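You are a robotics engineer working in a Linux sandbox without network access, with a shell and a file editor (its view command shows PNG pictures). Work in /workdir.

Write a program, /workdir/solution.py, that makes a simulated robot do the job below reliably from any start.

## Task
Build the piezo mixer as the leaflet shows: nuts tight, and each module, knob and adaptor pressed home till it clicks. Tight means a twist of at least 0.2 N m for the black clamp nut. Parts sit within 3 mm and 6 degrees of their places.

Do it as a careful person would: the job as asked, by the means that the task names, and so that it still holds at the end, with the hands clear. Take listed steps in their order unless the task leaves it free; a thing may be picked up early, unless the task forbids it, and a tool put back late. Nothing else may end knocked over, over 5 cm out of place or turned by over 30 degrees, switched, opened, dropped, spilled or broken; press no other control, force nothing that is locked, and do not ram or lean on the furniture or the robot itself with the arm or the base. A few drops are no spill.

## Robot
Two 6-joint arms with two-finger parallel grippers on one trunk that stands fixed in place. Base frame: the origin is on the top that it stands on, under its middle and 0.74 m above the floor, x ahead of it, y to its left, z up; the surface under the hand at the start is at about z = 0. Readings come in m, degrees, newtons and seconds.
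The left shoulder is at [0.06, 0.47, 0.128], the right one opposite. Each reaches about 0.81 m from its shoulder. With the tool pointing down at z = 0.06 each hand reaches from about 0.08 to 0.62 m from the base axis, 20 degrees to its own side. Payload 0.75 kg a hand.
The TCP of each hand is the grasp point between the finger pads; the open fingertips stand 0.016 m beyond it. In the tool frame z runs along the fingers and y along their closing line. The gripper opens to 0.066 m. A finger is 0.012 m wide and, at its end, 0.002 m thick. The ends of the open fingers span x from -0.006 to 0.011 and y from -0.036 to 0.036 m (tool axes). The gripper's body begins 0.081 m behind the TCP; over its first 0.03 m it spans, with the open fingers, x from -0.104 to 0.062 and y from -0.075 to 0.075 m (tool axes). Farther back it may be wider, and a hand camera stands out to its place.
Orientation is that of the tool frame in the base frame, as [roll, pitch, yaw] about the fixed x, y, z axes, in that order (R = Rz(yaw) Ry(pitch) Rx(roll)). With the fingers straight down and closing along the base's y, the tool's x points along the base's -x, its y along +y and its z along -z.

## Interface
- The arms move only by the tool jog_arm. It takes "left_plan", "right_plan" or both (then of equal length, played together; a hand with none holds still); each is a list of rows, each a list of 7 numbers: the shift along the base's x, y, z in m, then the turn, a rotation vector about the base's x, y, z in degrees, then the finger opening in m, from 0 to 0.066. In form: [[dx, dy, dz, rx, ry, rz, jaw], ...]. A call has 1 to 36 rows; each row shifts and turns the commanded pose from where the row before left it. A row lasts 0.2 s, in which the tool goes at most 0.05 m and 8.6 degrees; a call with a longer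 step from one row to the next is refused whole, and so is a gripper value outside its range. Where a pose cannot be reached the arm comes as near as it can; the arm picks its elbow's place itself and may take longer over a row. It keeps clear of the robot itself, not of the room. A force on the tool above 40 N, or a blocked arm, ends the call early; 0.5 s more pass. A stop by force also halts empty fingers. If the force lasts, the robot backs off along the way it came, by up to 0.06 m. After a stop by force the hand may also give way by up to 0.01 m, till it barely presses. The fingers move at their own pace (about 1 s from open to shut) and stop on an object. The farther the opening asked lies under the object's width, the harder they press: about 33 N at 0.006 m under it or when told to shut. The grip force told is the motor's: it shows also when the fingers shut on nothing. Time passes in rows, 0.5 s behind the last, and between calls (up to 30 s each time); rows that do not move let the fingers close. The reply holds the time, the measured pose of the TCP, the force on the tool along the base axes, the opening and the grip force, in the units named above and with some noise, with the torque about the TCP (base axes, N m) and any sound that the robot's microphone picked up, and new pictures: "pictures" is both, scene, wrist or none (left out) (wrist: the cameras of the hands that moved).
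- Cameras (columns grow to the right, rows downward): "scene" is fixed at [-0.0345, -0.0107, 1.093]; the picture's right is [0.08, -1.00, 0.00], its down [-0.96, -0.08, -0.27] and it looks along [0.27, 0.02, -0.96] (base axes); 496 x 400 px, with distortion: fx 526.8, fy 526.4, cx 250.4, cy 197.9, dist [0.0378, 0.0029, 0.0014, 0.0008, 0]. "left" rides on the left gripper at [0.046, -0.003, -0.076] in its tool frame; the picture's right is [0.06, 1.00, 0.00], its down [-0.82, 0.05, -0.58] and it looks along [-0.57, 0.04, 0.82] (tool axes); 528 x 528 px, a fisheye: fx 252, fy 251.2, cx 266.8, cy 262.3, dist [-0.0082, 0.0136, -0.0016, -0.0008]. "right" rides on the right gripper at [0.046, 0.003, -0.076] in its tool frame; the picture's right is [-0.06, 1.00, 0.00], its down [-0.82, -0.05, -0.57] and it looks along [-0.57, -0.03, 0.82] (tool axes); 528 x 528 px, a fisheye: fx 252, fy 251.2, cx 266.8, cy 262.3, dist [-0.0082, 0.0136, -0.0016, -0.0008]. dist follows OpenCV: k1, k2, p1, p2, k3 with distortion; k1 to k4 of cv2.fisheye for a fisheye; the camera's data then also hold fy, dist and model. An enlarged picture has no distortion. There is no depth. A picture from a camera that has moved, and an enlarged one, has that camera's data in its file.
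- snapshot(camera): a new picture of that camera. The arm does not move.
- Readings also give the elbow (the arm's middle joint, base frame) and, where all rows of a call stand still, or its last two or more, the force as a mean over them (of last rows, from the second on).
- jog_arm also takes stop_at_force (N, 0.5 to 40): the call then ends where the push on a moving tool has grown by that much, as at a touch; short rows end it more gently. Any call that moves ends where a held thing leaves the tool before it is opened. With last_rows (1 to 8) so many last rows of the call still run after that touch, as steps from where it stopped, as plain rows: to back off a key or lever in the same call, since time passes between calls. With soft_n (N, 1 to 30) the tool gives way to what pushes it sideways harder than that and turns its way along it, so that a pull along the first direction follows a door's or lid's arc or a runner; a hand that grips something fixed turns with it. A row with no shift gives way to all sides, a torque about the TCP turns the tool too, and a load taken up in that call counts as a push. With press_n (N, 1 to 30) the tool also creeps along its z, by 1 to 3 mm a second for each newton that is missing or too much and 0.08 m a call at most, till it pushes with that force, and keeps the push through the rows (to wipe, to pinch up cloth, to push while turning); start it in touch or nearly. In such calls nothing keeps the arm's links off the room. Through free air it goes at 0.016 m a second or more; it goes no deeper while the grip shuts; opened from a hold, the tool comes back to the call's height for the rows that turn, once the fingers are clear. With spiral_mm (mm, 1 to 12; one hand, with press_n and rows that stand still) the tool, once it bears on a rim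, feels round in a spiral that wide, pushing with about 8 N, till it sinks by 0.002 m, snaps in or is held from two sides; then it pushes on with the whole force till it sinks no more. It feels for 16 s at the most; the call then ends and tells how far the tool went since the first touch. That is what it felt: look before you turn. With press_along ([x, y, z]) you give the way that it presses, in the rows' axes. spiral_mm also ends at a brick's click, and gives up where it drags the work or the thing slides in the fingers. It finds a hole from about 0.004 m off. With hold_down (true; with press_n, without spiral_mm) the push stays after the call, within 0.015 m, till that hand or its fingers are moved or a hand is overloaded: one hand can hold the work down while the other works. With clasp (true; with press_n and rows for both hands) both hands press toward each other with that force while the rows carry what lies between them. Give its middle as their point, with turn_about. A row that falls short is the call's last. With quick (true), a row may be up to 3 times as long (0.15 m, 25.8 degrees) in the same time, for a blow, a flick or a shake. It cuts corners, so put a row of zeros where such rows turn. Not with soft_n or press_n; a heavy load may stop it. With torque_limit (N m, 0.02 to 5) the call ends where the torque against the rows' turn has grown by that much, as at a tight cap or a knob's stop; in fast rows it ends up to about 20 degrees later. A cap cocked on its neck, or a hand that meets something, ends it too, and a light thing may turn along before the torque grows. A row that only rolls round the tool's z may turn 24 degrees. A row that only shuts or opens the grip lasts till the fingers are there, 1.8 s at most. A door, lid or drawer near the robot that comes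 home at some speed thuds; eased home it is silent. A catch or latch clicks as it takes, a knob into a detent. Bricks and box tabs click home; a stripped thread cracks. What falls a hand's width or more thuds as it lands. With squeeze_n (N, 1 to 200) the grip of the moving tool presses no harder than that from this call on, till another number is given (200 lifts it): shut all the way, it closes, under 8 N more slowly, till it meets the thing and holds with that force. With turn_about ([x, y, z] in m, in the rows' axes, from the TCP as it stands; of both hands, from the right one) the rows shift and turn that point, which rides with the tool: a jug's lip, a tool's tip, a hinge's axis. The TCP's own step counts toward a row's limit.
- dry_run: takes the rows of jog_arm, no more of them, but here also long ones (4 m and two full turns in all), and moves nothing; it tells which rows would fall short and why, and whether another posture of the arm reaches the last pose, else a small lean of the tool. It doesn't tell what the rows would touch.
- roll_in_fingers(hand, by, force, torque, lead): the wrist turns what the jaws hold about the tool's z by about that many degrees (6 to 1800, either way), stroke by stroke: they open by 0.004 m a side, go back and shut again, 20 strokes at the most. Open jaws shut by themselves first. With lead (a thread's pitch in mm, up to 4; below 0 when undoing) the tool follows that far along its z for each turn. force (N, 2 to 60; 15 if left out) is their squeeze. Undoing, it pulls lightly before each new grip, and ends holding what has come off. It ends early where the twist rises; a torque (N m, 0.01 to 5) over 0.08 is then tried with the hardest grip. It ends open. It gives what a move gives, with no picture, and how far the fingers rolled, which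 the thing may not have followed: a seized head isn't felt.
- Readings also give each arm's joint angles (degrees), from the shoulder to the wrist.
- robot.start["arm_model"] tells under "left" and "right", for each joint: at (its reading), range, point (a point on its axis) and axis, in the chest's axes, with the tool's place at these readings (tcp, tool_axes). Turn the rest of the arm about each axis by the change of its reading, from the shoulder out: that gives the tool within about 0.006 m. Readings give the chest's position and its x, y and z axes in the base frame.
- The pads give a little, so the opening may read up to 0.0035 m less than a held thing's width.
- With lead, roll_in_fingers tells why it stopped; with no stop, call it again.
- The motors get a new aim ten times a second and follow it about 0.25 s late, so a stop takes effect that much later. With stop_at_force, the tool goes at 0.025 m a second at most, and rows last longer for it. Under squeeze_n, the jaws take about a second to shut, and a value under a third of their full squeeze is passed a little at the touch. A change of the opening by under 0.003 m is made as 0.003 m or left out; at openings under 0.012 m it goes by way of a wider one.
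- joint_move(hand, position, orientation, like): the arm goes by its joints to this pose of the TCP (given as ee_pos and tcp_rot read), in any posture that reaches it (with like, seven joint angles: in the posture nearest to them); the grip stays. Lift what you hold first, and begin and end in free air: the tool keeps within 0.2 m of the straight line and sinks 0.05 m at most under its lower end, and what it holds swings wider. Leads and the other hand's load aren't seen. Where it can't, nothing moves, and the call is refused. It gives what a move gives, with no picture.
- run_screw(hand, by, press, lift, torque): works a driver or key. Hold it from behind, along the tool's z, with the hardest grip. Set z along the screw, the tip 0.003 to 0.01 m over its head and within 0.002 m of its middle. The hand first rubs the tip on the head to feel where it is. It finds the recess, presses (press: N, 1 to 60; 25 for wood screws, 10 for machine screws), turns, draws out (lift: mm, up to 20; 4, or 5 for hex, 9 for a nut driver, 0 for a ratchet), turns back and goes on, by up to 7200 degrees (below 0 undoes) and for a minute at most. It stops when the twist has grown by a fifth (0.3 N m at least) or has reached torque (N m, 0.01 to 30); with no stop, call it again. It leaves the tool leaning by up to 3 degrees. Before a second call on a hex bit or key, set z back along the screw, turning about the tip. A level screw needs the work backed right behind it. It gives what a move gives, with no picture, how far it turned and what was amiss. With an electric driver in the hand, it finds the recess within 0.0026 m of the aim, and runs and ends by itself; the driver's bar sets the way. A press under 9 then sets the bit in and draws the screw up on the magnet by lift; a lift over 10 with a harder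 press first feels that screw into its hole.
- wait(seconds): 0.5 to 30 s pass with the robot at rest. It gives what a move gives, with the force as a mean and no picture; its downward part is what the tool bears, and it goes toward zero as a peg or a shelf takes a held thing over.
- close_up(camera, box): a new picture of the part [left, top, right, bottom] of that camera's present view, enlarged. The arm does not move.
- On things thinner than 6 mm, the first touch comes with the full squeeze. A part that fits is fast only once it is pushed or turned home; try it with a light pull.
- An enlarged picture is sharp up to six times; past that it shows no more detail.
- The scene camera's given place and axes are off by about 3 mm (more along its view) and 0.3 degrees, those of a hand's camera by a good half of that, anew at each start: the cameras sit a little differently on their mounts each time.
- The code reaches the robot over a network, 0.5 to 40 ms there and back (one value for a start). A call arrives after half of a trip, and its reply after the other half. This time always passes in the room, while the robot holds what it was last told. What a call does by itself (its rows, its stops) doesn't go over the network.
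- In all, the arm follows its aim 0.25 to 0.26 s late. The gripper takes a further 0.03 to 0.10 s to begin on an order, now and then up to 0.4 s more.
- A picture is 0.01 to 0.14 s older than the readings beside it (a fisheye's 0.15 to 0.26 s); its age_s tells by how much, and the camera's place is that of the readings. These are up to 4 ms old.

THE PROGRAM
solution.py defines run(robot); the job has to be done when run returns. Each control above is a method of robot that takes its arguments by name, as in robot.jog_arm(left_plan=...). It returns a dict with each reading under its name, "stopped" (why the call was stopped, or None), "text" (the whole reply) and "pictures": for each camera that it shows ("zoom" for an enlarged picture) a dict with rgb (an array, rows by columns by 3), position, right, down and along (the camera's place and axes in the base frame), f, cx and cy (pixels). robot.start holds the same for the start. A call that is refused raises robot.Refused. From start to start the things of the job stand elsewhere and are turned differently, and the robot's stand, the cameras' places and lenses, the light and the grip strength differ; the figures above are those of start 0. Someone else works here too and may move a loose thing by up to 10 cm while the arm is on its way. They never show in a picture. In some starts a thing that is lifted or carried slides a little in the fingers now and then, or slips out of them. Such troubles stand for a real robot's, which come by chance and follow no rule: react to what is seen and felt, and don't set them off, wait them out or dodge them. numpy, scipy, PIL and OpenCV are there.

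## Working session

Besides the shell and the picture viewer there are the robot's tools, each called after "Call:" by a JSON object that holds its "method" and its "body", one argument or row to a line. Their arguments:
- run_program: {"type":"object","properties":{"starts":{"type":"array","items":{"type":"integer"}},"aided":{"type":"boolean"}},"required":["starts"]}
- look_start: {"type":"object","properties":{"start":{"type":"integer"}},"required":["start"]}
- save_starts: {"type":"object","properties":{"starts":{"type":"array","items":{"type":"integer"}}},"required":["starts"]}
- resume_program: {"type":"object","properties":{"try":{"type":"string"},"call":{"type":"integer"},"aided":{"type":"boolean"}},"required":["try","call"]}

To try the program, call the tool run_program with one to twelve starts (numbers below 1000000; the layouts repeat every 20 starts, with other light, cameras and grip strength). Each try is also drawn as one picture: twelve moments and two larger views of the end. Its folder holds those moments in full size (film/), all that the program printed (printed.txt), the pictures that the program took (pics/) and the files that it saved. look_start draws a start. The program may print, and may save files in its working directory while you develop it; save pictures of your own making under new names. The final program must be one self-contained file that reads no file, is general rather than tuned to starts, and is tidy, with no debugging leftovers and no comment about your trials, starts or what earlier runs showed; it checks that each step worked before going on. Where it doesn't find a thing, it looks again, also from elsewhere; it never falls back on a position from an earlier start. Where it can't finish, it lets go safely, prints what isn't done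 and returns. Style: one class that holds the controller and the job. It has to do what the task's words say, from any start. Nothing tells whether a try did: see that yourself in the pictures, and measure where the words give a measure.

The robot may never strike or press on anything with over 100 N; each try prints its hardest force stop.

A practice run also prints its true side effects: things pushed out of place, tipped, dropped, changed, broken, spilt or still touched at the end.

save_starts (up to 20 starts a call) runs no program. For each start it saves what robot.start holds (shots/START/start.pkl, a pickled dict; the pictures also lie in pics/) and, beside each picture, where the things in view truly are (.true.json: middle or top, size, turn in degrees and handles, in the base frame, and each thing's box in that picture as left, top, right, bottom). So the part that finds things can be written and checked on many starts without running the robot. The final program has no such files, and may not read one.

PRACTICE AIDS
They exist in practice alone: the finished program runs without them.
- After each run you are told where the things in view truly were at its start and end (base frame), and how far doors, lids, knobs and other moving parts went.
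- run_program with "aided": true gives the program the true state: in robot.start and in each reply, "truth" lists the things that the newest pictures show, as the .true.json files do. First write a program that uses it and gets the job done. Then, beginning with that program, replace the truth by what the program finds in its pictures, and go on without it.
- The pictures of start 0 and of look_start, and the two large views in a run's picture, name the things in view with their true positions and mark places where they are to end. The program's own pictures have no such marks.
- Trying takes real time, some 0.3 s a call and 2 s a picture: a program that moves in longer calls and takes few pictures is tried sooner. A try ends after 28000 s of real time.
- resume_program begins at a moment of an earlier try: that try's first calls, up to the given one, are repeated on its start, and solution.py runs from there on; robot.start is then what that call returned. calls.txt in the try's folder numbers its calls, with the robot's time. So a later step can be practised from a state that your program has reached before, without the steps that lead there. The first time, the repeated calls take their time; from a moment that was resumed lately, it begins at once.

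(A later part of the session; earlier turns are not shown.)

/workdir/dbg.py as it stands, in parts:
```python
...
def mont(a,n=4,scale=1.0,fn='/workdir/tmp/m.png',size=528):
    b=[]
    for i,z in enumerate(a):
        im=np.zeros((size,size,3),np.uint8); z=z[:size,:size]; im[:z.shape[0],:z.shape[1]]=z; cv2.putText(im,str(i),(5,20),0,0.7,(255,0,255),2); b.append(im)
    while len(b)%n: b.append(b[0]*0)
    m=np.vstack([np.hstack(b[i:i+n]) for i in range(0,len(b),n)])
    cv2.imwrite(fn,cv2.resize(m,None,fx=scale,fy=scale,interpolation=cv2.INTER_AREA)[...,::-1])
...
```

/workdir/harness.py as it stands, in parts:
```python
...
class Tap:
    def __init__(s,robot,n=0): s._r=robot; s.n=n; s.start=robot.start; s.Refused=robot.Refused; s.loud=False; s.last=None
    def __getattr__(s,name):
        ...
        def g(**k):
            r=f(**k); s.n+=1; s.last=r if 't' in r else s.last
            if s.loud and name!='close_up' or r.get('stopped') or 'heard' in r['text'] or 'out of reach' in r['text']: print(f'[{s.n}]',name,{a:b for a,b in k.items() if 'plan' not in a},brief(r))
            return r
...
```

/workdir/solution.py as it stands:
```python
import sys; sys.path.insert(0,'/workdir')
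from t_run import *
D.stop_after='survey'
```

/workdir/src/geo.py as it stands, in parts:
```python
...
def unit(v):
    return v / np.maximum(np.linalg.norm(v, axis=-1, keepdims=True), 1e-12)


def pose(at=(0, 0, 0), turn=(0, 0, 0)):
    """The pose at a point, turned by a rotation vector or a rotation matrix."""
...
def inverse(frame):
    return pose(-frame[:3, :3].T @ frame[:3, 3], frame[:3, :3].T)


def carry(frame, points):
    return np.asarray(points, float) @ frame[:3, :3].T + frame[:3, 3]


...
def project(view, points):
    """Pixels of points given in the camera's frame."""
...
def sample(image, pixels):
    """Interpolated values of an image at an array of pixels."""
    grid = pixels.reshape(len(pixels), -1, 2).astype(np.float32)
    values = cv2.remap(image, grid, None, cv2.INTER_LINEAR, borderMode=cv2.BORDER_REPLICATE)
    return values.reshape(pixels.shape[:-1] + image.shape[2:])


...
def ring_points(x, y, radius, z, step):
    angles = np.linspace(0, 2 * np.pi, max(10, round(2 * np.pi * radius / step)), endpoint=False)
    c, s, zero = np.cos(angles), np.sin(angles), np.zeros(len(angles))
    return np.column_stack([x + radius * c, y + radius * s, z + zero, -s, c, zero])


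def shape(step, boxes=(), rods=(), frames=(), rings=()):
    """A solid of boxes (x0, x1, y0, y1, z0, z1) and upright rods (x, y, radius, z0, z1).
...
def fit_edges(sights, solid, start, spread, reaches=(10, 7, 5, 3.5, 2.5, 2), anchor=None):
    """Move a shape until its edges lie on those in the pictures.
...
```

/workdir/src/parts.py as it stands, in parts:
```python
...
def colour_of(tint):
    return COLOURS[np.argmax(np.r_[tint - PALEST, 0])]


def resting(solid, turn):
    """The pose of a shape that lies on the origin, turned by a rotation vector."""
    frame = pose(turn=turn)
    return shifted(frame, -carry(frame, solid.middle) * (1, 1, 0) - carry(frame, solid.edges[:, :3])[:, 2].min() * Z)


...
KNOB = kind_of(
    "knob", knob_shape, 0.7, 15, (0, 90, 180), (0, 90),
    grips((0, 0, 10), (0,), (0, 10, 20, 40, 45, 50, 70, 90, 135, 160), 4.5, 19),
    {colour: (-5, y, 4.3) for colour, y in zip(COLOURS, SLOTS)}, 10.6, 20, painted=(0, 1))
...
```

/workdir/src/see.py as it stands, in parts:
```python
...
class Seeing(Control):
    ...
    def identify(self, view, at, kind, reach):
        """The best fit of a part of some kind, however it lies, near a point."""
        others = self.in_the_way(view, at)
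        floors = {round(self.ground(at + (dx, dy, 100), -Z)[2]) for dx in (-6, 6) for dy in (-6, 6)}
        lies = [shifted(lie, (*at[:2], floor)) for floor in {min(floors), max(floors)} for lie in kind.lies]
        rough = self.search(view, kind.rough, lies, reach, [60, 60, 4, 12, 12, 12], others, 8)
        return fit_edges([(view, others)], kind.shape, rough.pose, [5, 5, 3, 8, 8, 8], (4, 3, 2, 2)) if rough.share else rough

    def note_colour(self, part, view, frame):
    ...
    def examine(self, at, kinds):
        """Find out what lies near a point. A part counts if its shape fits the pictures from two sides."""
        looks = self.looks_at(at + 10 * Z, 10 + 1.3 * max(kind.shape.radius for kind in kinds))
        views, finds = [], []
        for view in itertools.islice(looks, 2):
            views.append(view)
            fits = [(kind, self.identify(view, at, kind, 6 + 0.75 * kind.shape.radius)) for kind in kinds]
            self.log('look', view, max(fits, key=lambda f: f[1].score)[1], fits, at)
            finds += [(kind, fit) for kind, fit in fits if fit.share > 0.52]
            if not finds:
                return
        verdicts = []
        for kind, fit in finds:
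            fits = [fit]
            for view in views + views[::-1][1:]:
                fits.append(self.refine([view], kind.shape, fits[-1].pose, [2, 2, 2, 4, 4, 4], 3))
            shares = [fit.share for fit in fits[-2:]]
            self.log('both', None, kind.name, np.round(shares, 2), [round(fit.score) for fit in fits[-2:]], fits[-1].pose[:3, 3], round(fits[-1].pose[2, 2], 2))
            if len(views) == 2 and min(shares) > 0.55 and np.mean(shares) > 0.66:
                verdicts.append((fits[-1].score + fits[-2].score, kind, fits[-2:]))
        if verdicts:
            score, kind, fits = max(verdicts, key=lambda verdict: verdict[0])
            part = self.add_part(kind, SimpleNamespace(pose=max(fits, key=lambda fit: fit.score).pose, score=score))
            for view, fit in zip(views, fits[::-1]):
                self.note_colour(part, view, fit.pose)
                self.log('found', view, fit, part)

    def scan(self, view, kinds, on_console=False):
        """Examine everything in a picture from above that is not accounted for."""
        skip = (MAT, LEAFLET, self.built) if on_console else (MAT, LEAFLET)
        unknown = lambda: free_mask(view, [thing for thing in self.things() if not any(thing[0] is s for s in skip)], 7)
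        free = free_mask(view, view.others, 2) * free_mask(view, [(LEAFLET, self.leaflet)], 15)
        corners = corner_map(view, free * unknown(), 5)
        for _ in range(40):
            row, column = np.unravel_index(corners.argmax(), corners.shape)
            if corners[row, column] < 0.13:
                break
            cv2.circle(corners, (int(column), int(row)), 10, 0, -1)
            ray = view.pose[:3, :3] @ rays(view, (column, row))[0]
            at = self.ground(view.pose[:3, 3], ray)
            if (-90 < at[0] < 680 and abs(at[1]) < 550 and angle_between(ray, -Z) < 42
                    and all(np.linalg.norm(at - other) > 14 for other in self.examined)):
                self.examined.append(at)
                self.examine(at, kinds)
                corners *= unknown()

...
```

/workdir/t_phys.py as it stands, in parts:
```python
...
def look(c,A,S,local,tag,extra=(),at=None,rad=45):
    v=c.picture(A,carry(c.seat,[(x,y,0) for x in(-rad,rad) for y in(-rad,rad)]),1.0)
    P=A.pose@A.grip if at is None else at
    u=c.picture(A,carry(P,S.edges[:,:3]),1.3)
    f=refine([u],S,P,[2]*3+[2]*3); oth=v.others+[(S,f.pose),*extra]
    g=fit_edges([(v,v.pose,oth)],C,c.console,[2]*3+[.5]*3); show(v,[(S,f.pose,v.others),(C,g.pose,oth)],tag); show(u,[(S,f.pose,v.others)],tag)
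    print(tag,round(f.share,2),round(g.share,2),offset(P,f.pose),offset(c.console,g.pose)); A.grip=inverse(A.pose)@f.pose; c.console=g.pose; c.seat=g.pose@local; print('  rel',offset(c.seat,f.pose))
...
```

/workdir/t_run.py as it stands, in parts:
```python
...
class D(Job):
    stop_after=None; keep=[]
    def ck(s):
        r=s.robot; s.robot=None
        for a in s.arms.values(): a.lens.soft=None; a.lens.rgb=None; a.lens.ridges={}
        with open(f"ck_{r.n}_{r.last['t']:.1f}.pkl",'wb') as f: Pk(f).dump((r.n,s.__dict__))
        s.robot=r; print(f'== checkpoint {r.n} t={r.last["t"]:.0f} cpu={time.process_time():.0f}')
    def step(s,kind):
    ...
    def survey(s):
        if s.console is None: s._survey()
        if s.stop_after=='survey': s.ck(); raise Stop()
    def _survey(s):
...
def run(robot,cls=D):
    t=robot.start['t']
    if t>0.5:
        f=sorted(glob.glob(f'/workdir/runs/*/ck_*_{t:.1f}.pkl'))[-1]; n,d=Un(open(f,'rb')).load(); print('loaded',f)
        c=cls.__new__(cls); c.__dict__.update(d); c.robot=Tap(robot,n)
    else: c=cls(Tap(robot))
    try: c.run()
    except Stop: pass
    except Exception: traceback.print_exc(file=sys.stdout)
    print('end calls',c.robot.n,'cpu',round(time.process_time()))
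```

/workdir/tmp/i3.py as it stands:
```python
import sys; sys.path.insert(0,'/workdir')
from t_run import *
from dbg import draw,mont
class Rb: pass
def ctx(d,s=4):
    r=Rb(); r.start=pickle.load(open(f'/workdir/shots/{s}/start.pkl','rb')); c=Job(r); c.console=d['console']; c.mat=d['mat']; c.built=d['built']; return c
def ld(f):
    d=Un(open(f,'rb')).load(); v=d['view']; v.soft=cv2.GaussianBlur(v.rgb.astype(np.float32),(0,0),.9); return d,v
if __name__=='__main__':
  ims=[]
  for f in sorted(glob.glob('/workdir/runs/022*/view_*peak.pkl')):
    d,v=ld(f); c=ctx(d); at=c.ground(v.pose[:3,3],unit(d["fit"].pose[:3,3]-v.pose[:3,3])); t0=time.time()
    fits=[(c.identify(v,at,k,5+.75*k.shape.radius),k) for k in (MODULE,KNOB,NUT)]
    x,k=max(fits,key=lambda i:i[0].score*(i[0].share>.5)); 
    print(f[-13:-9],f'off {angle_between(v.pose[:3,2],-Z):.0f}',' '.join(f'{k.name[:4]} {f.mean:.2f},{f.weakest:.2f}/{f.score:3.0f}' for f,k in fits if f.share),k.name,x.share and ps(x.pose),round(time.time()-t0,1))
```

Call:
{"method": "run_program", "body": {
  "starts": [4,14,18,13],
  "aided": true
}}

```text
start 4: the program ran to its end; ended at 706 s after 255 calls; force stops 0; side effects: none; picture: runs/023_start4/film.png
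truly, at the start (base frame, m): locking bar middle [0.448, -0.04, 0.021], turned -90.0 degrees; red module middle [0.427, 0.324, 0.016], turned 80.0 degrees; yellow module middle [0.37, -0.205, 0.032], turned -94.0 degrees; green module middle [0.37, 0.195, 0.032], turned -88.0 degrees; blue module middle [0.371, -0.27, 0.032], turned -90.0 degrees; white module middle [0.37, 0.13, 0.032], turned -86.0 degrees; red gain knob middle [0.255, 0.356, 0.009], turned 178.0 degrees; yellow gain knob middle [0.31, 0.324, 0.009], turned -54.0 degrees; green gain knob middle [0.192, -0.232, 0.018], turned -42.0 degrees; blue gain knob middle [0.221, 0.262, 0.018], turned 10.0 degrees; white master knob middle [0.335, -0.313, 0.018], turned 120.0 degrees; gold jack adaptor middle [0.199, 0.026, 0.041], turned -88.0 degrees; gold jack adaptor middle [0.199, -0.018, 0.041], turned -89.0 degrees; gold jack adaptor middle [0.199, -0.062, 0.041], turned -91.0 degrees; gold jack adaptor middle [0.199, -0.106, 0.041], turned -91.0 degrees; black clamp nut middle [0.427, -0.344, 0.016], turned 58.0 degrees
truly, at the end (base frame, m): locking bar middle [0.448, -0.04, 0.021], turned -90.0 degrees; red module middle [0.427, 0.324, 0.016], turned 80.0 degrees; yellow module middle [0.37, -0.205, 0.032], turned -94.0 degrees; green module middle [0.37, 0.195, 0.032], turned -88.0 degrees; blue module middle [0.371, -0.27, 0.032], turned -90.0 degrees; white module middle [0.37, 0.13, 0.032], turned -86.0 degrees; red gain knob middle [0.255, 0.356, 0.009], turned 178.0 degrees; yellow gain knob middle [0.31, 0.324, 0.009], turned -54.0 degrees; green gain knob middle [0.192, -0.232, 0.018], turned -42.0 degrees; blue gain knob middle [0.221, 0.262, 0.018], turned 10.0 degrees; white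 master knob middle [0.335, -0.313, 0.018], turned 120.0 degrees; gold jack adaptor middle [0.199, 0.026, 0.041], turned -88.0 degrees; gold jack adaptor middle [0.199, -0.018, 0.041], turned -89.0 degrees; gold jack adaptor middle [0.199, -0.062, 0.041], turned -91.0 degrees; gold jack adaptor middle [0.199, -0.106, 0.041], turned -91.0 degrees; black clamp nut middle [0.427, -0.344, 0.016], turned 58.0 degrees
 -92
[234] look [324. 149.   9.] modu 0.40/24 knob 0.47/9 clam 0.39/7 [366.3 154.8  38.3] tilt 91 yaw 1
[234] both clamp nut [0.69 0.62] [2, 8] [345.24 127.34   6.79] 1.0
[237] look [423. 293.   9.] modu 0.88/32 knob 0.44/6 clam 0.42/8 [426.6 319.2  19. ] tilt 79 yaw 170
[239] look [423. 293.   9.] modu 0.61/76 knob 0.32/3 clam 0.30/2 [424.9 321.6  23.3] tilt 82 yaw 170
[239] both module [0.85 0.92] [11, 36] [426.7  319.37  18.25] 0.18
[239] both module [0.51 0.39] [48, 21] [426.4  318.06  20.13] 0.26
[239] found white module 0.92/36 [426.7 319.4  18.3] tilt 80 yaw 170 d 
[239] found white module 0.85/11 [426.2 319.3  18.3] tilt 80 yaw 170 d 
[242] look [507. 536.   0.] modu 0.34/15 knob 0.44/11 clam 0.28/3 [527.4 543.8  21.6] tilt 73 yaw 177
[245] look [526. 535.   0.] modu 0.34/15 knob 0.54/20 clam 0.29/3 [513.7 558.4   6.3] tilt 84 yaw 89
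[247] look [526. 535.   0.] modu 0.35/22 knob 0.33/4 clam 0.23/2 [527.1 555.3  17.7] tilt 81 yaw 0
[247] both knob [0.27 0.53] [3, 19] [513.8  558.42   6.08] 0.1
[252] look [434.  44.   9.] modu 0.46/33 knob 0.36/5 clam 0.47/6 [477.8  26.5  45.2] tilt 56 yaw -87
[255] look [428.  19.   9.] modu 0.39/23 knob 0.00/0 clam 0.37/3 [456.3  -5.8  38.2] tilt 12 yaw 89
console [327.7 -41.9  44.7] tilt 0 yaw 0
   locking bar [451.2 -41.7  26.3] tilt 0 yaw 0 382 [0. 0. 0. 0.]
   adaptor [202.3  24.9  38.9] tilt 0 yaw 0 0 [0. 0. 0. 0.]
   adaptor [202.6 -19.1  38.9] tilt 0 yaw 0 0 [0. 0. 0. 0.]
   adaptor [202.8 -63.1  38.8] tilt 0 yaw 0 0 [0. 0. 0. 0.]
   adaptor [ 203.1 -107.1   38.8] tilt 0 yaw 0 0 [0. 0. 0. 0.]
   clamp nut [ 279.9 -339.9    6.3] tilt 2 yaw 0 143 [0. 0. 0. 0.]
   blue module [ 369.8 -272.3   33.2] tilt 1 yaw 1 351 [0.   0.   0.   0.73]
   green knob [ 193.4 -234.8    8. ] tilt 1 yaw 0 139 [0.   0.   0.79 0.  ]
   yellow module [ 372.  -206.3   33.8] tilt 0 yaw -4 414 [0.   0.96 0.   0.  ]
   white knob [ 335.6 -315.4    7.6] tilt 1 yaw -0 80 [0.   0.   0.   0.03]
   clamp nut [ 427.3 -346.3    6.5] tilt 2 yaw -0 135 [0. 0. 0. 0.]
   red knob [255.7 353.7   0.8] tilt 1 yaw 0 162 [0.9 0.  0.  0. ]
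   yellow knob [310.5 321.9   1. ] tilt 1 yaw -0 138 [0.   0.95 0.   0.  ]
   green module [370.4 194.3  35.5] tilt 1 yaw 3 258 [0.   0.   0.89 0.  ]
   blue knob [221.2 259.1   9.4] tilt 1 yaw -0 157 [0.  0.  0.  0.7]
   white module [371.7 127.7  35.7] tilt 0 yaw 5 295 [0.   0.   0.   0.04]
   red module [426.7 319.5  18.3] tilt 79 yaw 170 349 [1.05 0.   0.   0.  ]
== checkpoint 255 t=706 cpu=71
end calls 255 cpu 71

start 14: the program ran to its end; ended at 549 s after 190 calls; force stops 0; side effects: none; picture: runs/023_start14/film.png
truly, at the start (base frame, m): locking bar middle [0.448, 0.01, 0.021], turned -90.0 degrees; red module middle [0.372, 0.384, 0.021], turned 152.0 degrees; yellow module middle [0.37, -0.155, 0.032], turned -94.0 degrees; green module middle [0.37, 0.245, 0.032], turned -88.0 degrees; blue module middle [0.371, -0.22, 0.032], turned -90.0 degrees; white module middle [0.37, 0.18, 0.032], turned -86.0 degrees; red gain knob middle [0.133, 0.225, 0.009], turned 91.0 degrees; yellow gain knob middle [0.203, 0.307, 0.018], turned -100.0 degrees; green gain knob middle [0.288, -0.195, 0.018], turned -70.0 degrees; blue gain knob middle [0.241, 0.224, 0.018], turned -49.0 degrees; white master knob middle [0.202, -0.28, 0.018], turned -129.0 degrees; gold jack adaptor middle [0.199, 0.076, 0.041], turned -88.0 degrees; gold jack adaptor middle [0.199, 0.032, 0.041], turned -89.0 degrees; gold jack adaptor middle [0.199, -0.012, 0.041], turned -91.0 degrees; gold jack adaptor middle [0.199, -0.056, 0.041], turned -91.0 degrees; black clamp nut middle [0.414, -0.308, 0.016], turned 87.0 degrees
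truly, at the end (base frame, m): locking bar middle [0.448, 0.01, 0.021], turned -90.0 degrees; red module middle [0.372, 0.384, 0.021], turned 152.0 degrees; yellow module middle [0.37, -0.155, 0.032], turned -94.0 degrees; green module middle [0.37, 0.245, 0.032], turned -88.0 degrees; blue module middle [0.371, -0.22, 0.032], turned -90.0 degrees; white module middle [0.37, 0.18, 0.032], turned -86.0 degrees; red gain knob middle [0.133, 0.225, 0.009], turned 91.0 degrees; yellow gain knob middle [0.203, 0.307, 0.018], turned -100.0 degrees; green gain knob middle [0.288, -0.195, 0.018], turned -70.0 degrees; blue gain knob middle [0.241, 0.224, 0.018], turned -49.0 degrees; white master knob middle [0.202, -0.28, 0.018], turned -129.0 degrees; gold jack adaptor middle [0.199, 0.076, 0.041], turned -88.0 degrees; gold jack adaptor middle [0.199, 0.032, 0.041], turned -89.0 degrees; gold jack adaptor middle [0.199, -0.012, 0.041], turned -91.0 degrees; gold jack adaptor middle [0.199, -0.056, 0.041], turned -91.0 degrees; black clamp nut middle [0.414, -0.308, 0.016], turned 87.0 degrees
15] [132.21 218.2   12.64] -0.1
[166] look [154. 355.   0.] modu 0.38/19 knob 0.39/9 clam 0.35/6 [173.3 321.6  25.1] tilt 73 yaw -91
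[169] look [166. 324.   9.] modu 0.35/15 knob 0.48/16 clam 0.40/9 [166.5 317.1   8.6] tilt 86 yaw -89
[172] look [348. 422.   0.] modu 0.49/33 knob 0.30/3 clam 0.42/4 [367.6 387.3  19.9] tilt 77 yaw 60
[175] look [327. 269.   9.] modu 0.30/10 knob 0.44/6 clam 0.39/5 [346.7 250.6  39.3] tilt 7 yaw -175
[178] look [337. 218.   9.] modu 0.34/16 knob 0.50/8 clam 0.33/3 [353.2 207.3  38.2] tilt 94 yaw 3
[181] look [188. 323.   9.] modu 0.40/25 knob 0.95/32 clam 0.33/3 [200.6 310.5  26.1] tilt 180 yaw 0
[183] look [188. 323.   9.] modu 0.32/17 knob 0.95/33 clam 0.37/5 [200.5 310.7  26. ] tilt 179 yaw 0
[183] both knob [0.94 0.95] [29, 31] [200.62 310.46  25.95] -1.0
[183] both knob [0.94 0.95] [29, 31] [200.62 310.46  25.94] -1.0
[183] found white knob 0.95/31 [200.6 310.5  25.9] tilt 180 yaw 0 d 
[183] found white knob 0.94/29 [200.5 310.7  25.9] tilt 179 yaw 0 d 
[186] look [166. 278.   9.] modu 0.32/14 knob 0.49/16 clam 0.40/9 [165.4 282.2  17.1] tilt 89 yaw -93
[190] look [470. 357.   0.] modu 0.31/10 knob 0.35/5 clam 0.23/2 [431.1 349.5  41.2] tilt 82 yaw 6
console [324.4  13.7  44.6] tilt 0 yaw 0
   locking bar [447.5  14.9  27.7] tilt 0 yaw 0 279 [0. 0. 0. 0.]
   adaptor [197.9  78.9  37.3] tilt 0 yaw 0 0 [0. 0. 0. 0.]
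   adaptor [198.2  34.9  37.3] tilt 0 yaw 0 0 [0. 0. 0. 0.]
   adaptor [198.4  -9.1  37.3] tilt 0 yaw 0 0 [0. 0. 0. 0.]
   adaptor [198.6 -53.1  37.2] tilt 0 yaw 0 0 [0. 0. 0. 0.]
   blue module [ 372.4 -216.5   33.3] tilt 1 yaw 1 246 [0.   0.   0.   0.47]
   white knob [ 203.4 -276.8    8.7] tilt 1 yaw -0 85 [0.   0.08 0.   0.  ]
   green knob [ 289.4 -191.5    8.9] tilt 1 yaw -0 150 [0.   0.   0.61 0.  ]
   yellow module [ 369.8 -150.9   35.3] tilt 0 yaw -4 254 [0.   1.12 0.   0.  ]
   clamp nut [ 276.9 -147.1    6.1] tilt 6 yaw 38 133 [0. 0. 0. 0.]
   clamp nut [ 416.  -303.7    9. ] tilt 2 yaw -0 145 [0. 0. 0. 0.]
   red knob [140.6 227.1   9.1] tilt 90 yaw -89 141 [1.08 0.   0.   0.  ]
   green module [367.8 249.2  33.1] tilt 1 yaw 3 328 [0.   0.   0.87 0.  ]
   yellow knob [200.5 310.1   8.1] tilt 1 yaw -0 109 [0.   0.89 0.   0.  ]
   blue knob [239.4 226.9   8.3] tilt 0 yaw -0 176 [0.   0.   0.   0.72]
   red module [373.  387.7  19.7] tilt 56 yaw -118 423 [1.02 0.   0.   0.  ]
   white module [367.9 183.9  33.7] tilt 0 yaw 4 350 [0.   0.   0.05 0.  ]
== checkpoint 190 t=549 cpu=48
end calls 190 cpu 48

start 18: the program ran to its end; ended at 665 s after 238 calls; force stops 0; side effects: none; picture: runs/023_start18/film.png
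truly, at the start (base frame, m): locking bar middle [0.448, -0.04, 0.021], turned -90.0 degrees; red module middle [0.438, 0.327, 0.018], turned 108.0 degrees; yellow module middle [0.383, -0.392, 0.023], turned -130.0 degrees; green module middle [0.362, 0.241, 0.025], turned 83.0 degrees; blue module middle [0.371, -0.27, 0.032], turned -90.0 degrees; white module middle [0.37, 0.13, 0.032], turned -86.0 degrees; red gain knob middle [0.142, 0.198, 0.009], turned -88.0 degrees; yellow gain knob middle [0.236, 0.234, 0.018], turned 152.0 degrees; green gain knob middle [0.255, -0.291, 0.018], turned 96.0 degrees; blue gain knob middle [0.193, 0.245, 0.018], turned -178.0 degrees; white master knob middle [0.277, -0.418, 0.009], turned -37.0 degrees; gold jack adaptor middle [0.199, 0.026, 0.041], turned -88.0 degrees; gold jack adaptor middle [0.199, -0.018, 0.041], turned -89.0 degrees; gold jack adaptor middle [0.199, -0.062, 0.041], turned -91.0 degrees; gold jack adaptor middle [0.199, -0.106, 0.041], turned -91.0 degrees; black clamp nut middle [0.471, -0.307, 0.016], turned -63.0 degrees
truly, at the end (base frame, m): locking bar middle [0.448, -0.04, 0.021], turned -90.0 degrees; red module middle [0.438, 0.327, 0.018], turned 108.0 degrees; yellow module middle [0.383, -0.392, 0.023], turned -130.0 degrees; green module middle [0.362, 0.241, 0.025], turned 83.0 degrees; blue module middle [0.371, -0.27, 0.032], turned -90.0 degrees; white module middle [0.37, 0.13, 0.032], turned -86.0 degrees; red gain knob middle [0.142, 0.198, 0.009], turned -88.0 degrees; yellow gain knob middle [0.236, 0.234, 0.018], turned 152.0 degrees; green gain knob middle [0.255, -0.291, 0.018], turned 96.0 degrees; blue gain knob middle [0.193, 0.245, 0.018], turned -178.0 degrees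; white master knob middle [0.277, -0.418, 0.009], turned -37.0 degrees; gold jack adaptor middle [0.199, 0.026, 0.041], turned -88.0 degrees; gold jack adaptor middle [0.199, -0.018, 0.041], turned -89.0 degrees; gold jack adaptor middle [0.199, -0.062, 0.041], turned -91.0 degrees; gold jack adaptor middle [0.199, -0.106, 0.041], turned -91.0 degrees; black clamp nut middle [0.471, -0.307, 0.016], turned -63.0 degrees
 [419. 303.   9.] modu 0.42/37 knob 0.38/6 clam 0.39/7 [435.3 335.3  16.3] tilt 96 yaw 21
[220] look [435. 343.   0.] modu 0.46/45 knob 0.59/22 clam 0.34/6 [437.6 338.2   9.5] tilt 84 yaw -160
[222] look [435. 343.   0.] modu 0.82/267 knob 0.51/18 clam 0.44/12 [434.3 335.7  14.8] tilt 100 yaw 19
[222] both knob [0.23 0.61] [2, 23] [418.61 350.65   3.65] 0.0
[222] both module [0.82 0.74] [273, 188] [434.59 335.92  16.2 ] -0.16
[222] found red module 0.74/188 [434.6 335.9  16.2] tilt 99 yaw 19 d 
[222] found red module 0.82/273 [434.3 335.8  15. ] tilt 100 yaw 19 d 
[226] look [339. 530.   0.] modu 0.27/6 knob 0.32/4 clam 0.13/0 [352.5 502.5  25.8] tilt 7 yaw 89
[229] look [166. 263.   9.] modu 0.32/14 knob 0.53/19 clam 0.33/5 [166.5 253.   21.6] tilt 90 yaw -93
[231] look [166. 263.   9.] modu 0.40/28 knob 0.53/16 clam 0.35/5 [156.7 272.5  23.9] tilt 83 yaw 90
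[231] both knob [0.25 0.53] [2, 20] [166.46 253.01  21.67] 0.0
[231] both knob [0.55 0.5 ] [18, 16] [171.7  266.95   3.06] -0.09
[235] look [322. 135.   9.] modu 0.41/14 knob 0.51/2 clam 0.40/1 [354.7 134.2  31.2] tilt 25 yaw -176
[238] look [433.  33.   9.] modu 0.39/19 knob 0.40/6 clam 0.37/2 [474.8  30.   53.2] tilt 56 yaw -90
console [328.6 -36.   44.6] tilt 0 yaw 0
   locking bar [452.  -34.6  26.2] tilt 0 yaw 0 361 [0. 0. 0. 0.]
   adaptor [202.   29.1  37.4] tilt 0 yaw 1 0 [0. 0. 0. 0.]
   adaptor [202.5 -14.9  37.4] tilt 0 yaw 1 0 [0. 0. 0. 0.]
   adaptor [203.  -58.9  37.4] tilt 0 yaw 1 0 [0. 0. 0. 0.]
   adaptor [ 203.5 -102.9   37.4] tilt 0 yaw 1 0 [0. 0. 0. 0.]
   blue module [ 376.  -265.6   34.3] tilt 1 yaw 1 303 [0.   0.   0.   0.63]
   green knob [ 261.7 -287.4    8.2] tilt 1 yaw 0 90 [0.   0.   0.81 0.  ]
   clamp nut [ 187.6 -395.8    0.4] tilt 3 yaw 0 138 [0. 0. 0. 0.]
   yellow module [ 393.7 -385.7   23.1] tilt 76 yaw -74 302 [0.   1.28 0.   0.  ]
   clamp nut [ 476.9 -302.3    8.8] tilt 2 yaw 0 128 [0. 0. 0. 0.]
   white knob [ 283.4 -414.9    0.1] tilt 1 yaw -0 130 [0.   0.03 0.   0.  ]
   red knob [150.8 199.1   8.8] tilt 90 yaw -88 131 [1.13 0.   0.   0.  ]
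   green module [362.4 241.6  25. ] tilt 78 yaw 174 441 [0.   0.   0.82 0.  ]
   yellow knob [236.7 237.3   8.1] tilt 1 yaw 0 108 [0.   0.89 0.   0.  ]
   blue knob [193.2 246.5   8.3] tilt 1 yaw 0 115 [0.   0.   0.   0.62]
   white module [371.1 134.4  35. ] tilt 0 yaw 5 279 [0.   0.07 0.   0.  ]
   red module [434.3 335.8  15. ] tilt 100 yaw 19 461 [1.06 0.   0.   0.  ]
== checkpoint 238 t=665 cpu=64
end calls 238 cpu 64

start 13: the program ran to its end; ended at 617 s after 217 calls; force stops 0; side effects: none; picture: runs/023_start13/film.png
truly, at the start (base frame, m): locking bar middle [0.448, -0.04, 0.021], turned -90.0 degrees; red module middle [0.374, 0.305, 0.023], turned 65.0 degrees; yellow module middle [0.414, -0.244, 0.025], turned -153.0 degrees; green module middle [0.465, 0.226, 0.025], turned 76.0 degrees; blue module middle [0.489, -0.363, 0.021], turned -29.0 degrees; white module middle [0.37, 0.13, 0.032], turned -86.0 degrees; red gain knob middle [0.181, 0.259, 0.018], turned -62.0 degrees; yellow gain knob middle [0.302, 0.235, 0.018], turned -125.0 degrees; green gain knob middle [0.298, -0.4, 0.009], turned -175.0 degrees; blue gain knob middle [0.295, 0.128, 0.018], turned -97.0 degrees; white master knob middle [0.211, -0.331, 0.018], turned 50.0 degrees; gold jack adaptor middle [0.199, 0.026, 0.041], turned -88.0 degrees; gold jack adaptor middle [0.199, -0.018, 0.041], turned -89.0 degrees; gold jack adaptor middle [0.199, -0.062, 0.041], turned -91.0 degrees; gold jack adaptor middle [0.199, -0.106, 0.041], turned -91.0 degrees; black clamp nut middle [0.368, -0.33, 0.016], turned -178.0 degrees
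truly, at the end (base frame, m): locking bar middle [0.448, -0.04, 0.021], turned -90.0 degrees; red module middle [0.374, 0.305, 0.023], turned 65.0 degrees; yellow module middle [0.414, -0.244, 0.025], turned -153.0 degrees; green module middle [0.465, 0.226, 0.025], turned 76.0 degrees; blue module middle [0.489, -0.363, 0.021], turned -29.0 degrees; white module middle [0.37, 0.13, 0.032], turned -86.0 degrees; red gain knob middle [0.181, 0.259, 0.018], turned -62.0 degrees; yellow gain knob middle [0.302, 0.235, 0.018], turned -125.0 degrees; green gain knob middle [0.298, -0.4, 0.009], turned -175.0 degrees; blue gain knob middle [0.295, 0.128, 0.018], turned -97.0 degrees; white master knob middle [0.211, -0.331, 0.018], turned 50.0 degrees; gold jack adaptor middle [0.199, 0.026, 0.041], turned -88.0 degrees; gold jack adaptor middle [0.199, -0.018, 0.041], turned -89.0 degrees; gold jack adaptor middle [0.199, -0.062, 0.041], turned -91.0 degrees; gold jack adaptor middle [0.199, -0.106, 0.041], turned -91.0 degrees; black clamp nut middle [0.368, -0.33, 0.016], turned -178.0 degrees
.4  28.6] tilt 71 yaw -19
[196] both module [0.84 0.75] [142, 3] [464.21 225.13  26.6 ] 0.13
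[196] found white module 0.75/3 [464.2 225.1  26.6] tilt 82 yaw 166 d 
[196] found white module 0.84/142 [465.  224.7  27. ] tilt 80 yaw 166 d 
[199] look [465. 196.   9.] modu 0.46/36 knob 0.27/3 clam 0.31/1 [454.9 233.9  33.4] tilt 63 yaw -13
[202] look [466. 295.   9.] modu 0.48/37 knob 0.37/6 clam 0.33/5 [466.8 251.5  38.7] tilt 93 yaw 167
[205] look [518. 195.   0.] modu 0.46/10 knob 0.29/2 clam 0.30/4 [473.4 230.3  20. ] tilt 75 yaw 167
[209] look [339. 529.   0.] modu 0.30/10 knob 0.36/6 clam 0.20/1 [306.9 533.4  11.2] tilt 74 yaw 178
[212] look [168. 223.   9.] modu 0.35/18 knob 0.48/15 clam 0.41/9 [152.6 246.9  23.7] tilt 72 yaw -90
[215] look [418. 302.   9.] modu 0.54/55 knob 0.29/2 clam 0.31/2 [371.1 311.   24.8] tilt 91 yaw 9
[217] look [418. 302.   9.] modu 0.42/18 knob 0.55/5 clam 0.39/2 [378.5 309.8  22.8] tilt 65 yaw -172
[217] both module [0.55 0.87] [60, 125] [370.98 311.61  22.73] -0.12
[217] both knob [0.56 0.  ] [6, 0] [402.69 313.1    8.88] 0.33
[217] found white module 0.87/125 [371.  311.6  22.7] tilt 97 yaw 9 d 
[217] found red module 0.55/60 [371.  312.   26.7] tilt 90 yaw 9 d 
console [325.8 -37.4  44.7] tilt 0 yaw -0
   locking bar [449.4 -38.2  26.6] tilt 0 yaw 0 376 [0. 0. 0. 0.]
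   adaptor [199.3  30.1  36.5] tilt 0 yaw 0 0 [0. 0. 0. 0.]
   adaptor [199.5 -13.9  36.5] tilt 0 yaw 0 0 [0. 0. 0. 0.]
   adaptor [199.6 -57.9  36.6] tilt 0 yaw 0 0 [0. 0. 0. 0.]
   adaptor [ 199.8 -101.9   36.6] tilt 0 yaw 0 0 [0. 0. 0. 0.]
   clamp nut [ 367.6 -327.3    9.7] tilt 2 yaw 18 132 [0. 0. 0. 0.]
   green knob [ 295.5 -388.     9.8] tilt 90 yaw 5 136 [0. 0. 1. 0.]
   white knob [ 210.1 -327.1    9. ] tilt 1 yaw 0 98 [0.   0.03 0.03 0.  ]
   clamp nut [ 266.4 -334.9    8.5] tilt 4 yaw -0 151 [0. 0. 0. 0.]
   yellow module [ 417.4 -239.2   25.8] tilt 78 yaw -63 311 [0.   0.64 0.   0.  ]
   blue module [ 485.1 -360.5   24.3] tilt 57 yaw 61 420 [0.   0.   0.   0.84]
   yellow knob [300.8 237.7  25.1] tilt 179 yaw -0 94 [0.   0.96 0.   0.  ]
   red knob [179.8 260.6   8.3] tilt 1 yaw 0 98 [0.92 0.   0.   0.  ]
   red module [370.7 311.3  21.8] tilt 98 yaw 9 403 [0.97 0.   0.   0.  ]
   green module [463.  225.6  26.5] tilt 79 yaw 167 380 [0.   0.   0.82 0.  ]
   white module [370.1 132.7  36.2] tilt 0 yaw 4 293 [0.   0.09 0.   0.  ]
   blue knob [295.2 130.4   8.8] tilt 1 yaw 0 132 [0.  0.  0.  0.6]
== checkpoint 217 t=617 cpu=58
end calls 217 cpu 58
```

```bash
cd /workdir; grep -h "found.*knob" runs/023_start{13,14,18}/printed.txt | cut -c1-90 | awk '/tilt (9|8|17|18)[0-9]/'; cat > tmp/k2.py <<'E'
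import sys; sys.path.insert(0,'/workdir/tmp')
from i3 import *
ims=[]
for run in ('023_start13','023_start14','023_start18','023_start4'):
    fs=sorted(glob.glob(f'/workdir/runs/{run}/view_*look.pkl')); parts=ld(fs[-1])[0]['parts']
    for p in parts:
        if p.kind is KNOB and (p.pose[2,2]<.9 or colour_of(p.tint)=='white'):
            k=0
            for f in fs:
                d,v=ld(f); m=carry(p.pose,(0,0,9))
                if np.linalg.norm((d['extra'][0]-m)[:2])<22 and k<2:
                    u,w=project(v,carry(inverse(v.pose),[m]))[0].astype(int); k+=1
                    ims.append(cv2.resize(np.pad(v.rgb,((60,60),(60,60),(0,0)))[w:w+120,u:u+120],(528,528),interpolation=cv2.INTER_CUBIC))
mont(ims,6,0.45)
E
python tmp/k2.py
```

```text
[69] found green knob 0.84/84 [ 295.5 -388.     9.8] tilt 90 yaw 5 d 
[69] found green knob 0.76/51 [ 295.7 -388.2   10. ] tilt 85 yaw 3 d 
[123] found yellow knob 0.73/54 [300.8 237.7  25.1] tilt 179 yaw -0 d 
[123] found yellow knob 0.68/40 [300.8 237.4  25.4] tilt 179 yaw -0 d 
[108] found red knob 0.86/91 [140.6 227.1   9.1] tilt 90 yaw -89 d 
[108] found red knob 0.74/49 [140.2 227.    8.4] tilt 89 yaw -89 d 
[183] found white knob 0.95/31 [200.6 310.5  25.9] tilt 180 yaw 0 d 
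[183] found white knob 0.94/29 [200.5 310.7  25.9] tilt 179 yaw 0 d 
[129] found red knob 0.86/92 [150.8 199.1   8.8] tilt 90 yaw -88 d 
[129] found red knob 0.70/39 [150.5 199.2   6.9] tilt 84 yaw -90 d 
```

View /workdir/tmp/m.png

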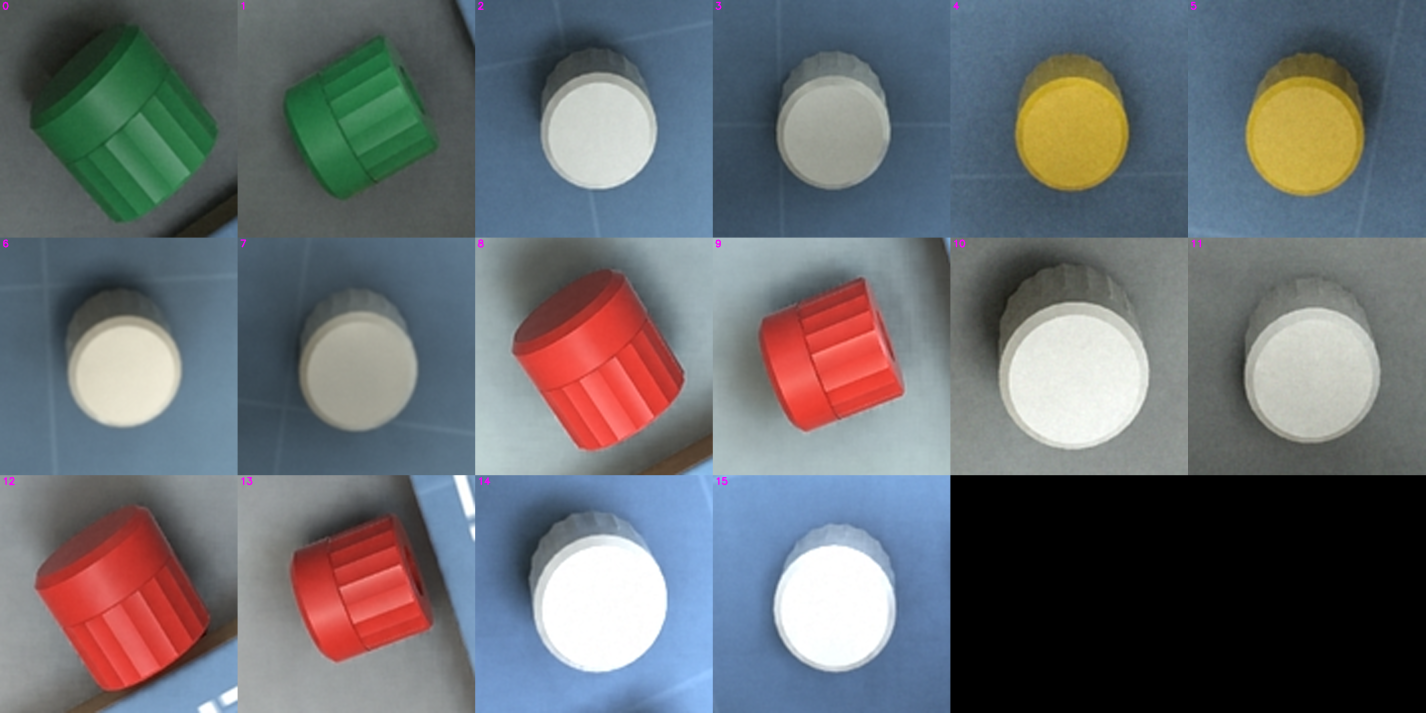

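```bash
cd /workdir; python - <<'E'
a=open('src/see.py').read()
a=a.replace('''        return fit_edges([(view, others)], kind.shape, rough.pose, [5, 5, 3, 8, 8, 8], (4, 3, 2, 2)) if rough.share else rough
''','''        if not rough.share:
            return rough
        start = knob_way_up(view, rough.pose) if kind is KNOB else rough.pose
        return fit_edges([(view, others)], kind.shape, start, [5, 5, 3, 8, 8, 8], (4, 3, 2, 2))
''')
a=a.replace("np.mean(shares) > 0.66:\n                verdicts.append((fits[-1].score + fits[-2].score, kind, fits[-2:]))","np.mean(shares) > 0.66 and score > 3.5 * kind.shape.radius:\n                verdicts.append((score, kind, fits[-2:]))")
a=a.replace("            shares = [fit.share for fit in fits[-2:]]\n","            shares, score = [fit.share for fit in fits[-2:]], fits[-2].score + fits[-1].score\n")
a=a.replace("if not any(thing[0] is s for s in skip)], 7)","if not any(thing[0] is s for s in skip)], 10)")
open('src/see.py','w').write(a)
a=open('src/parts.py').read()
a=a.replace('''def resting(''','''def knob_way_up(view, frame):
    """A knob's pose, turned over if the end that faces the camera calls for it: only the bottom has a hole."""
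    local = inverse(view.pose) @ frame
    facing = -unit(carry(local, (0, 0, 9))) @ local[:3, 2]
    light = [np.median(sample(view.soft, project(view, carry(local, ring_points(0, 0, r, 17.85 * (facing > 0), 1)[:, :3])))
                       .sum(axis=1)) for r in (1.5, 5.5)]
    if abs(facing) > 0.35 and (light[0] < 0.85 * light[1]) == (facing > 0):
        return frame @ pose(17.85 * Z, 180 * X)
    return frame


def resting(''')
open('src/parts.py','w').write(a)
a=open('t_run.py').read()
a=a.replace("    try: c.run()","    out=sys.stdout; sys.stdout=open('log.txt','w',buffering=1)\n    try: c.run()").replace("    print('end calls',c.robot.n,'cpu',round(time.process_time()))","""    sys.stdout=out
    L=open('log.txt').read().split('\\n'); print('\\n'.join([l[:150] for l in L if l.startswith(('Trying','Giving','Traceback','Not done'))][:12]))
    print('end calls',c.robot.n,'cpu',round(time.process_time()),'left',{k:list(v) for k,v in c.unfilled.items() if v})""")
a=a.replace("    def ck(s):\n        r=s.robot;","    def ck(s):\n        r=s.robot; t=r.last['t'] if r.lastn==r.n else None\n        if t is None: return\n        pass;")
open('t_run.py','w').write(a)
a=open('harness.py').read()
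a=a.replace("s.last=r if 't' in r else s.last","s.last=r if 't' in r else s.last; s.lastn=s.n if 't' in r else s.lastn").replace("s.last=None","s.last=None; s.lastn=-1")
open('harness.py','w').write(a)
E
sed -i "s/'survey'/'module'/" solution.py; python -c "import solution"; ls runs/023_start4/ck*; tail -3 runs/023_start4/calls.txt
```

```text
runs/023_start4/ck_255_706.2.pkl
253 703.0 s jog_arm
254 706.2 s jog_arm
255 706.2 s close_up
```

```bash
cd /workdir; python - <<'E'
a=open('t_run.py').read()
a=a.replace("r=s.robot; t=r.last['t'] if r.lastn==r.n else None\n        if t is None: return\n        pass;","r=s.robot;").replace('ck_{r.n}_','ck_{r.lastn}_').replace("dump((r.n,","dump((r.lastn,").replace("== checkpoint {r.n}","== checkpoint {r.lastn}")
a=a.replace("c.robot=Tap(robot,n)","c.robot=Tap(robot,n-(n==255))")
open('t_run.py','w').write(a)
E
python -c "import solution"
```

```text
(no output)
```

Call:
{"method": "resume_program", "body": {
  "try": "023_start4",
  "call": 254,
  "aided": true
}}

```text
start 4: the program ran to its end; ended at 1138 s after 224 calls; force stops 0; side effects: none; picture: runs/024_start4/film.png
truly, at the start (base frame, m): locking bar middle [0.448, -0.04, 0.021], turned -90.0 degrees; red module middle [0.427, 0.324, 0.016], turned 80.0 degrees; yellow module middle [0.37, -0.205, 0.032], turned -94.0 degrees; green module middle [0.37, 0.195, 0.032], turned -88.0 degrees; blue module middle [0.371, -0.27, 0.032], turned -90.0 degrees; white module middle [0.37, 0.13, 0.032], turned -86.0 degrees; red gain knob middle [0.255, 0.356, 0.009], turned 178.0 degrees; yellow gain knob middle [0.31, 0.324, 0.009], turned -54.0 degrees; green gain knob middle [0.192, -0.232, 0.018], turned -42.0 degrees; blue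 gain knob middle [0.221, 0.262, 0.018], turned 10.0 degrees; white master knob middle [0.335, -0.313, 0.018], turned 120.0 degrees; gold jack adaptor middle [0.199, 0.026, 0.041], turned -88.0 degrees; gold jack adaptor middle [0.199, -0.018, 0.041], turned -89.0 degrees; gold jack adaptor middle [0.199, -0.062, 0.041], turned -91.0 degrees; gold jack adaptor middle [0.199, -0.106, 0.041], turned -91.0 degrees; black clamp nut middle [0.427, -0.344, 0.016], turned 58.0 degrees
truly, at the end (base frame, m): locking bar middle [0.448, -0.04, 0.021], turned -90.0 degrees; red module middle [0.346, 0.032, 0.042], turned -90.0 degrees; yellow module middle [0.346, -0.004, 0.042], turned -90.0 degrees; green module middle [0.346, -0.04, 0.045], turned -90.0 degrees; blue module middle [0.346, -0.076, 0.042], turned -90.0 degrees; white module middle [0.346, -0.111, 0.05], turned -90.0 degrees; red gain knob middle [0.255, 0.356, 0.009], turned 178.0 degrees; yellow gain knob middle [0.31, 0.324, 0.009], turned -54.0 degrees; green gain knob middle [0.192, -0.232, 0.018], turned -42.0 degrees; blue gain knob middle [0.221, 0.262, 0.018], turned 10.0 degrees; white master knob middle [0.335, -0.313, 0.018], turned 120.0 degrees; gold jack adaptor middle [0.199, 0.026, 0.041], turned -88.0 degrees; gold jack adaptor middle [0.199, -0.018, 0.041], turned -89.0 degrees; gold jack adaptor middle [0.199, -0.062, 0.041], turned -91.0 degrees; gold jack adaptor middle [0.199, -0.106, 0.041], turned -91.0 degrees; black clamp nut middle [0.427, -0.344, 0.016], turned 58.0 degrees
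loaded /workdir/runs/023_start4/ck_255_706.2.pkl

end calls 478 cpu 16 left {'locking bar': ['only'], 'clamp nut': ['left', 'right'], 'knob': ['red', 'yellow', 'green', 'blue', 'white'], 'adaptor': ['IN 1', 'IN 2', 'IN 3', 'IN 4']}
```

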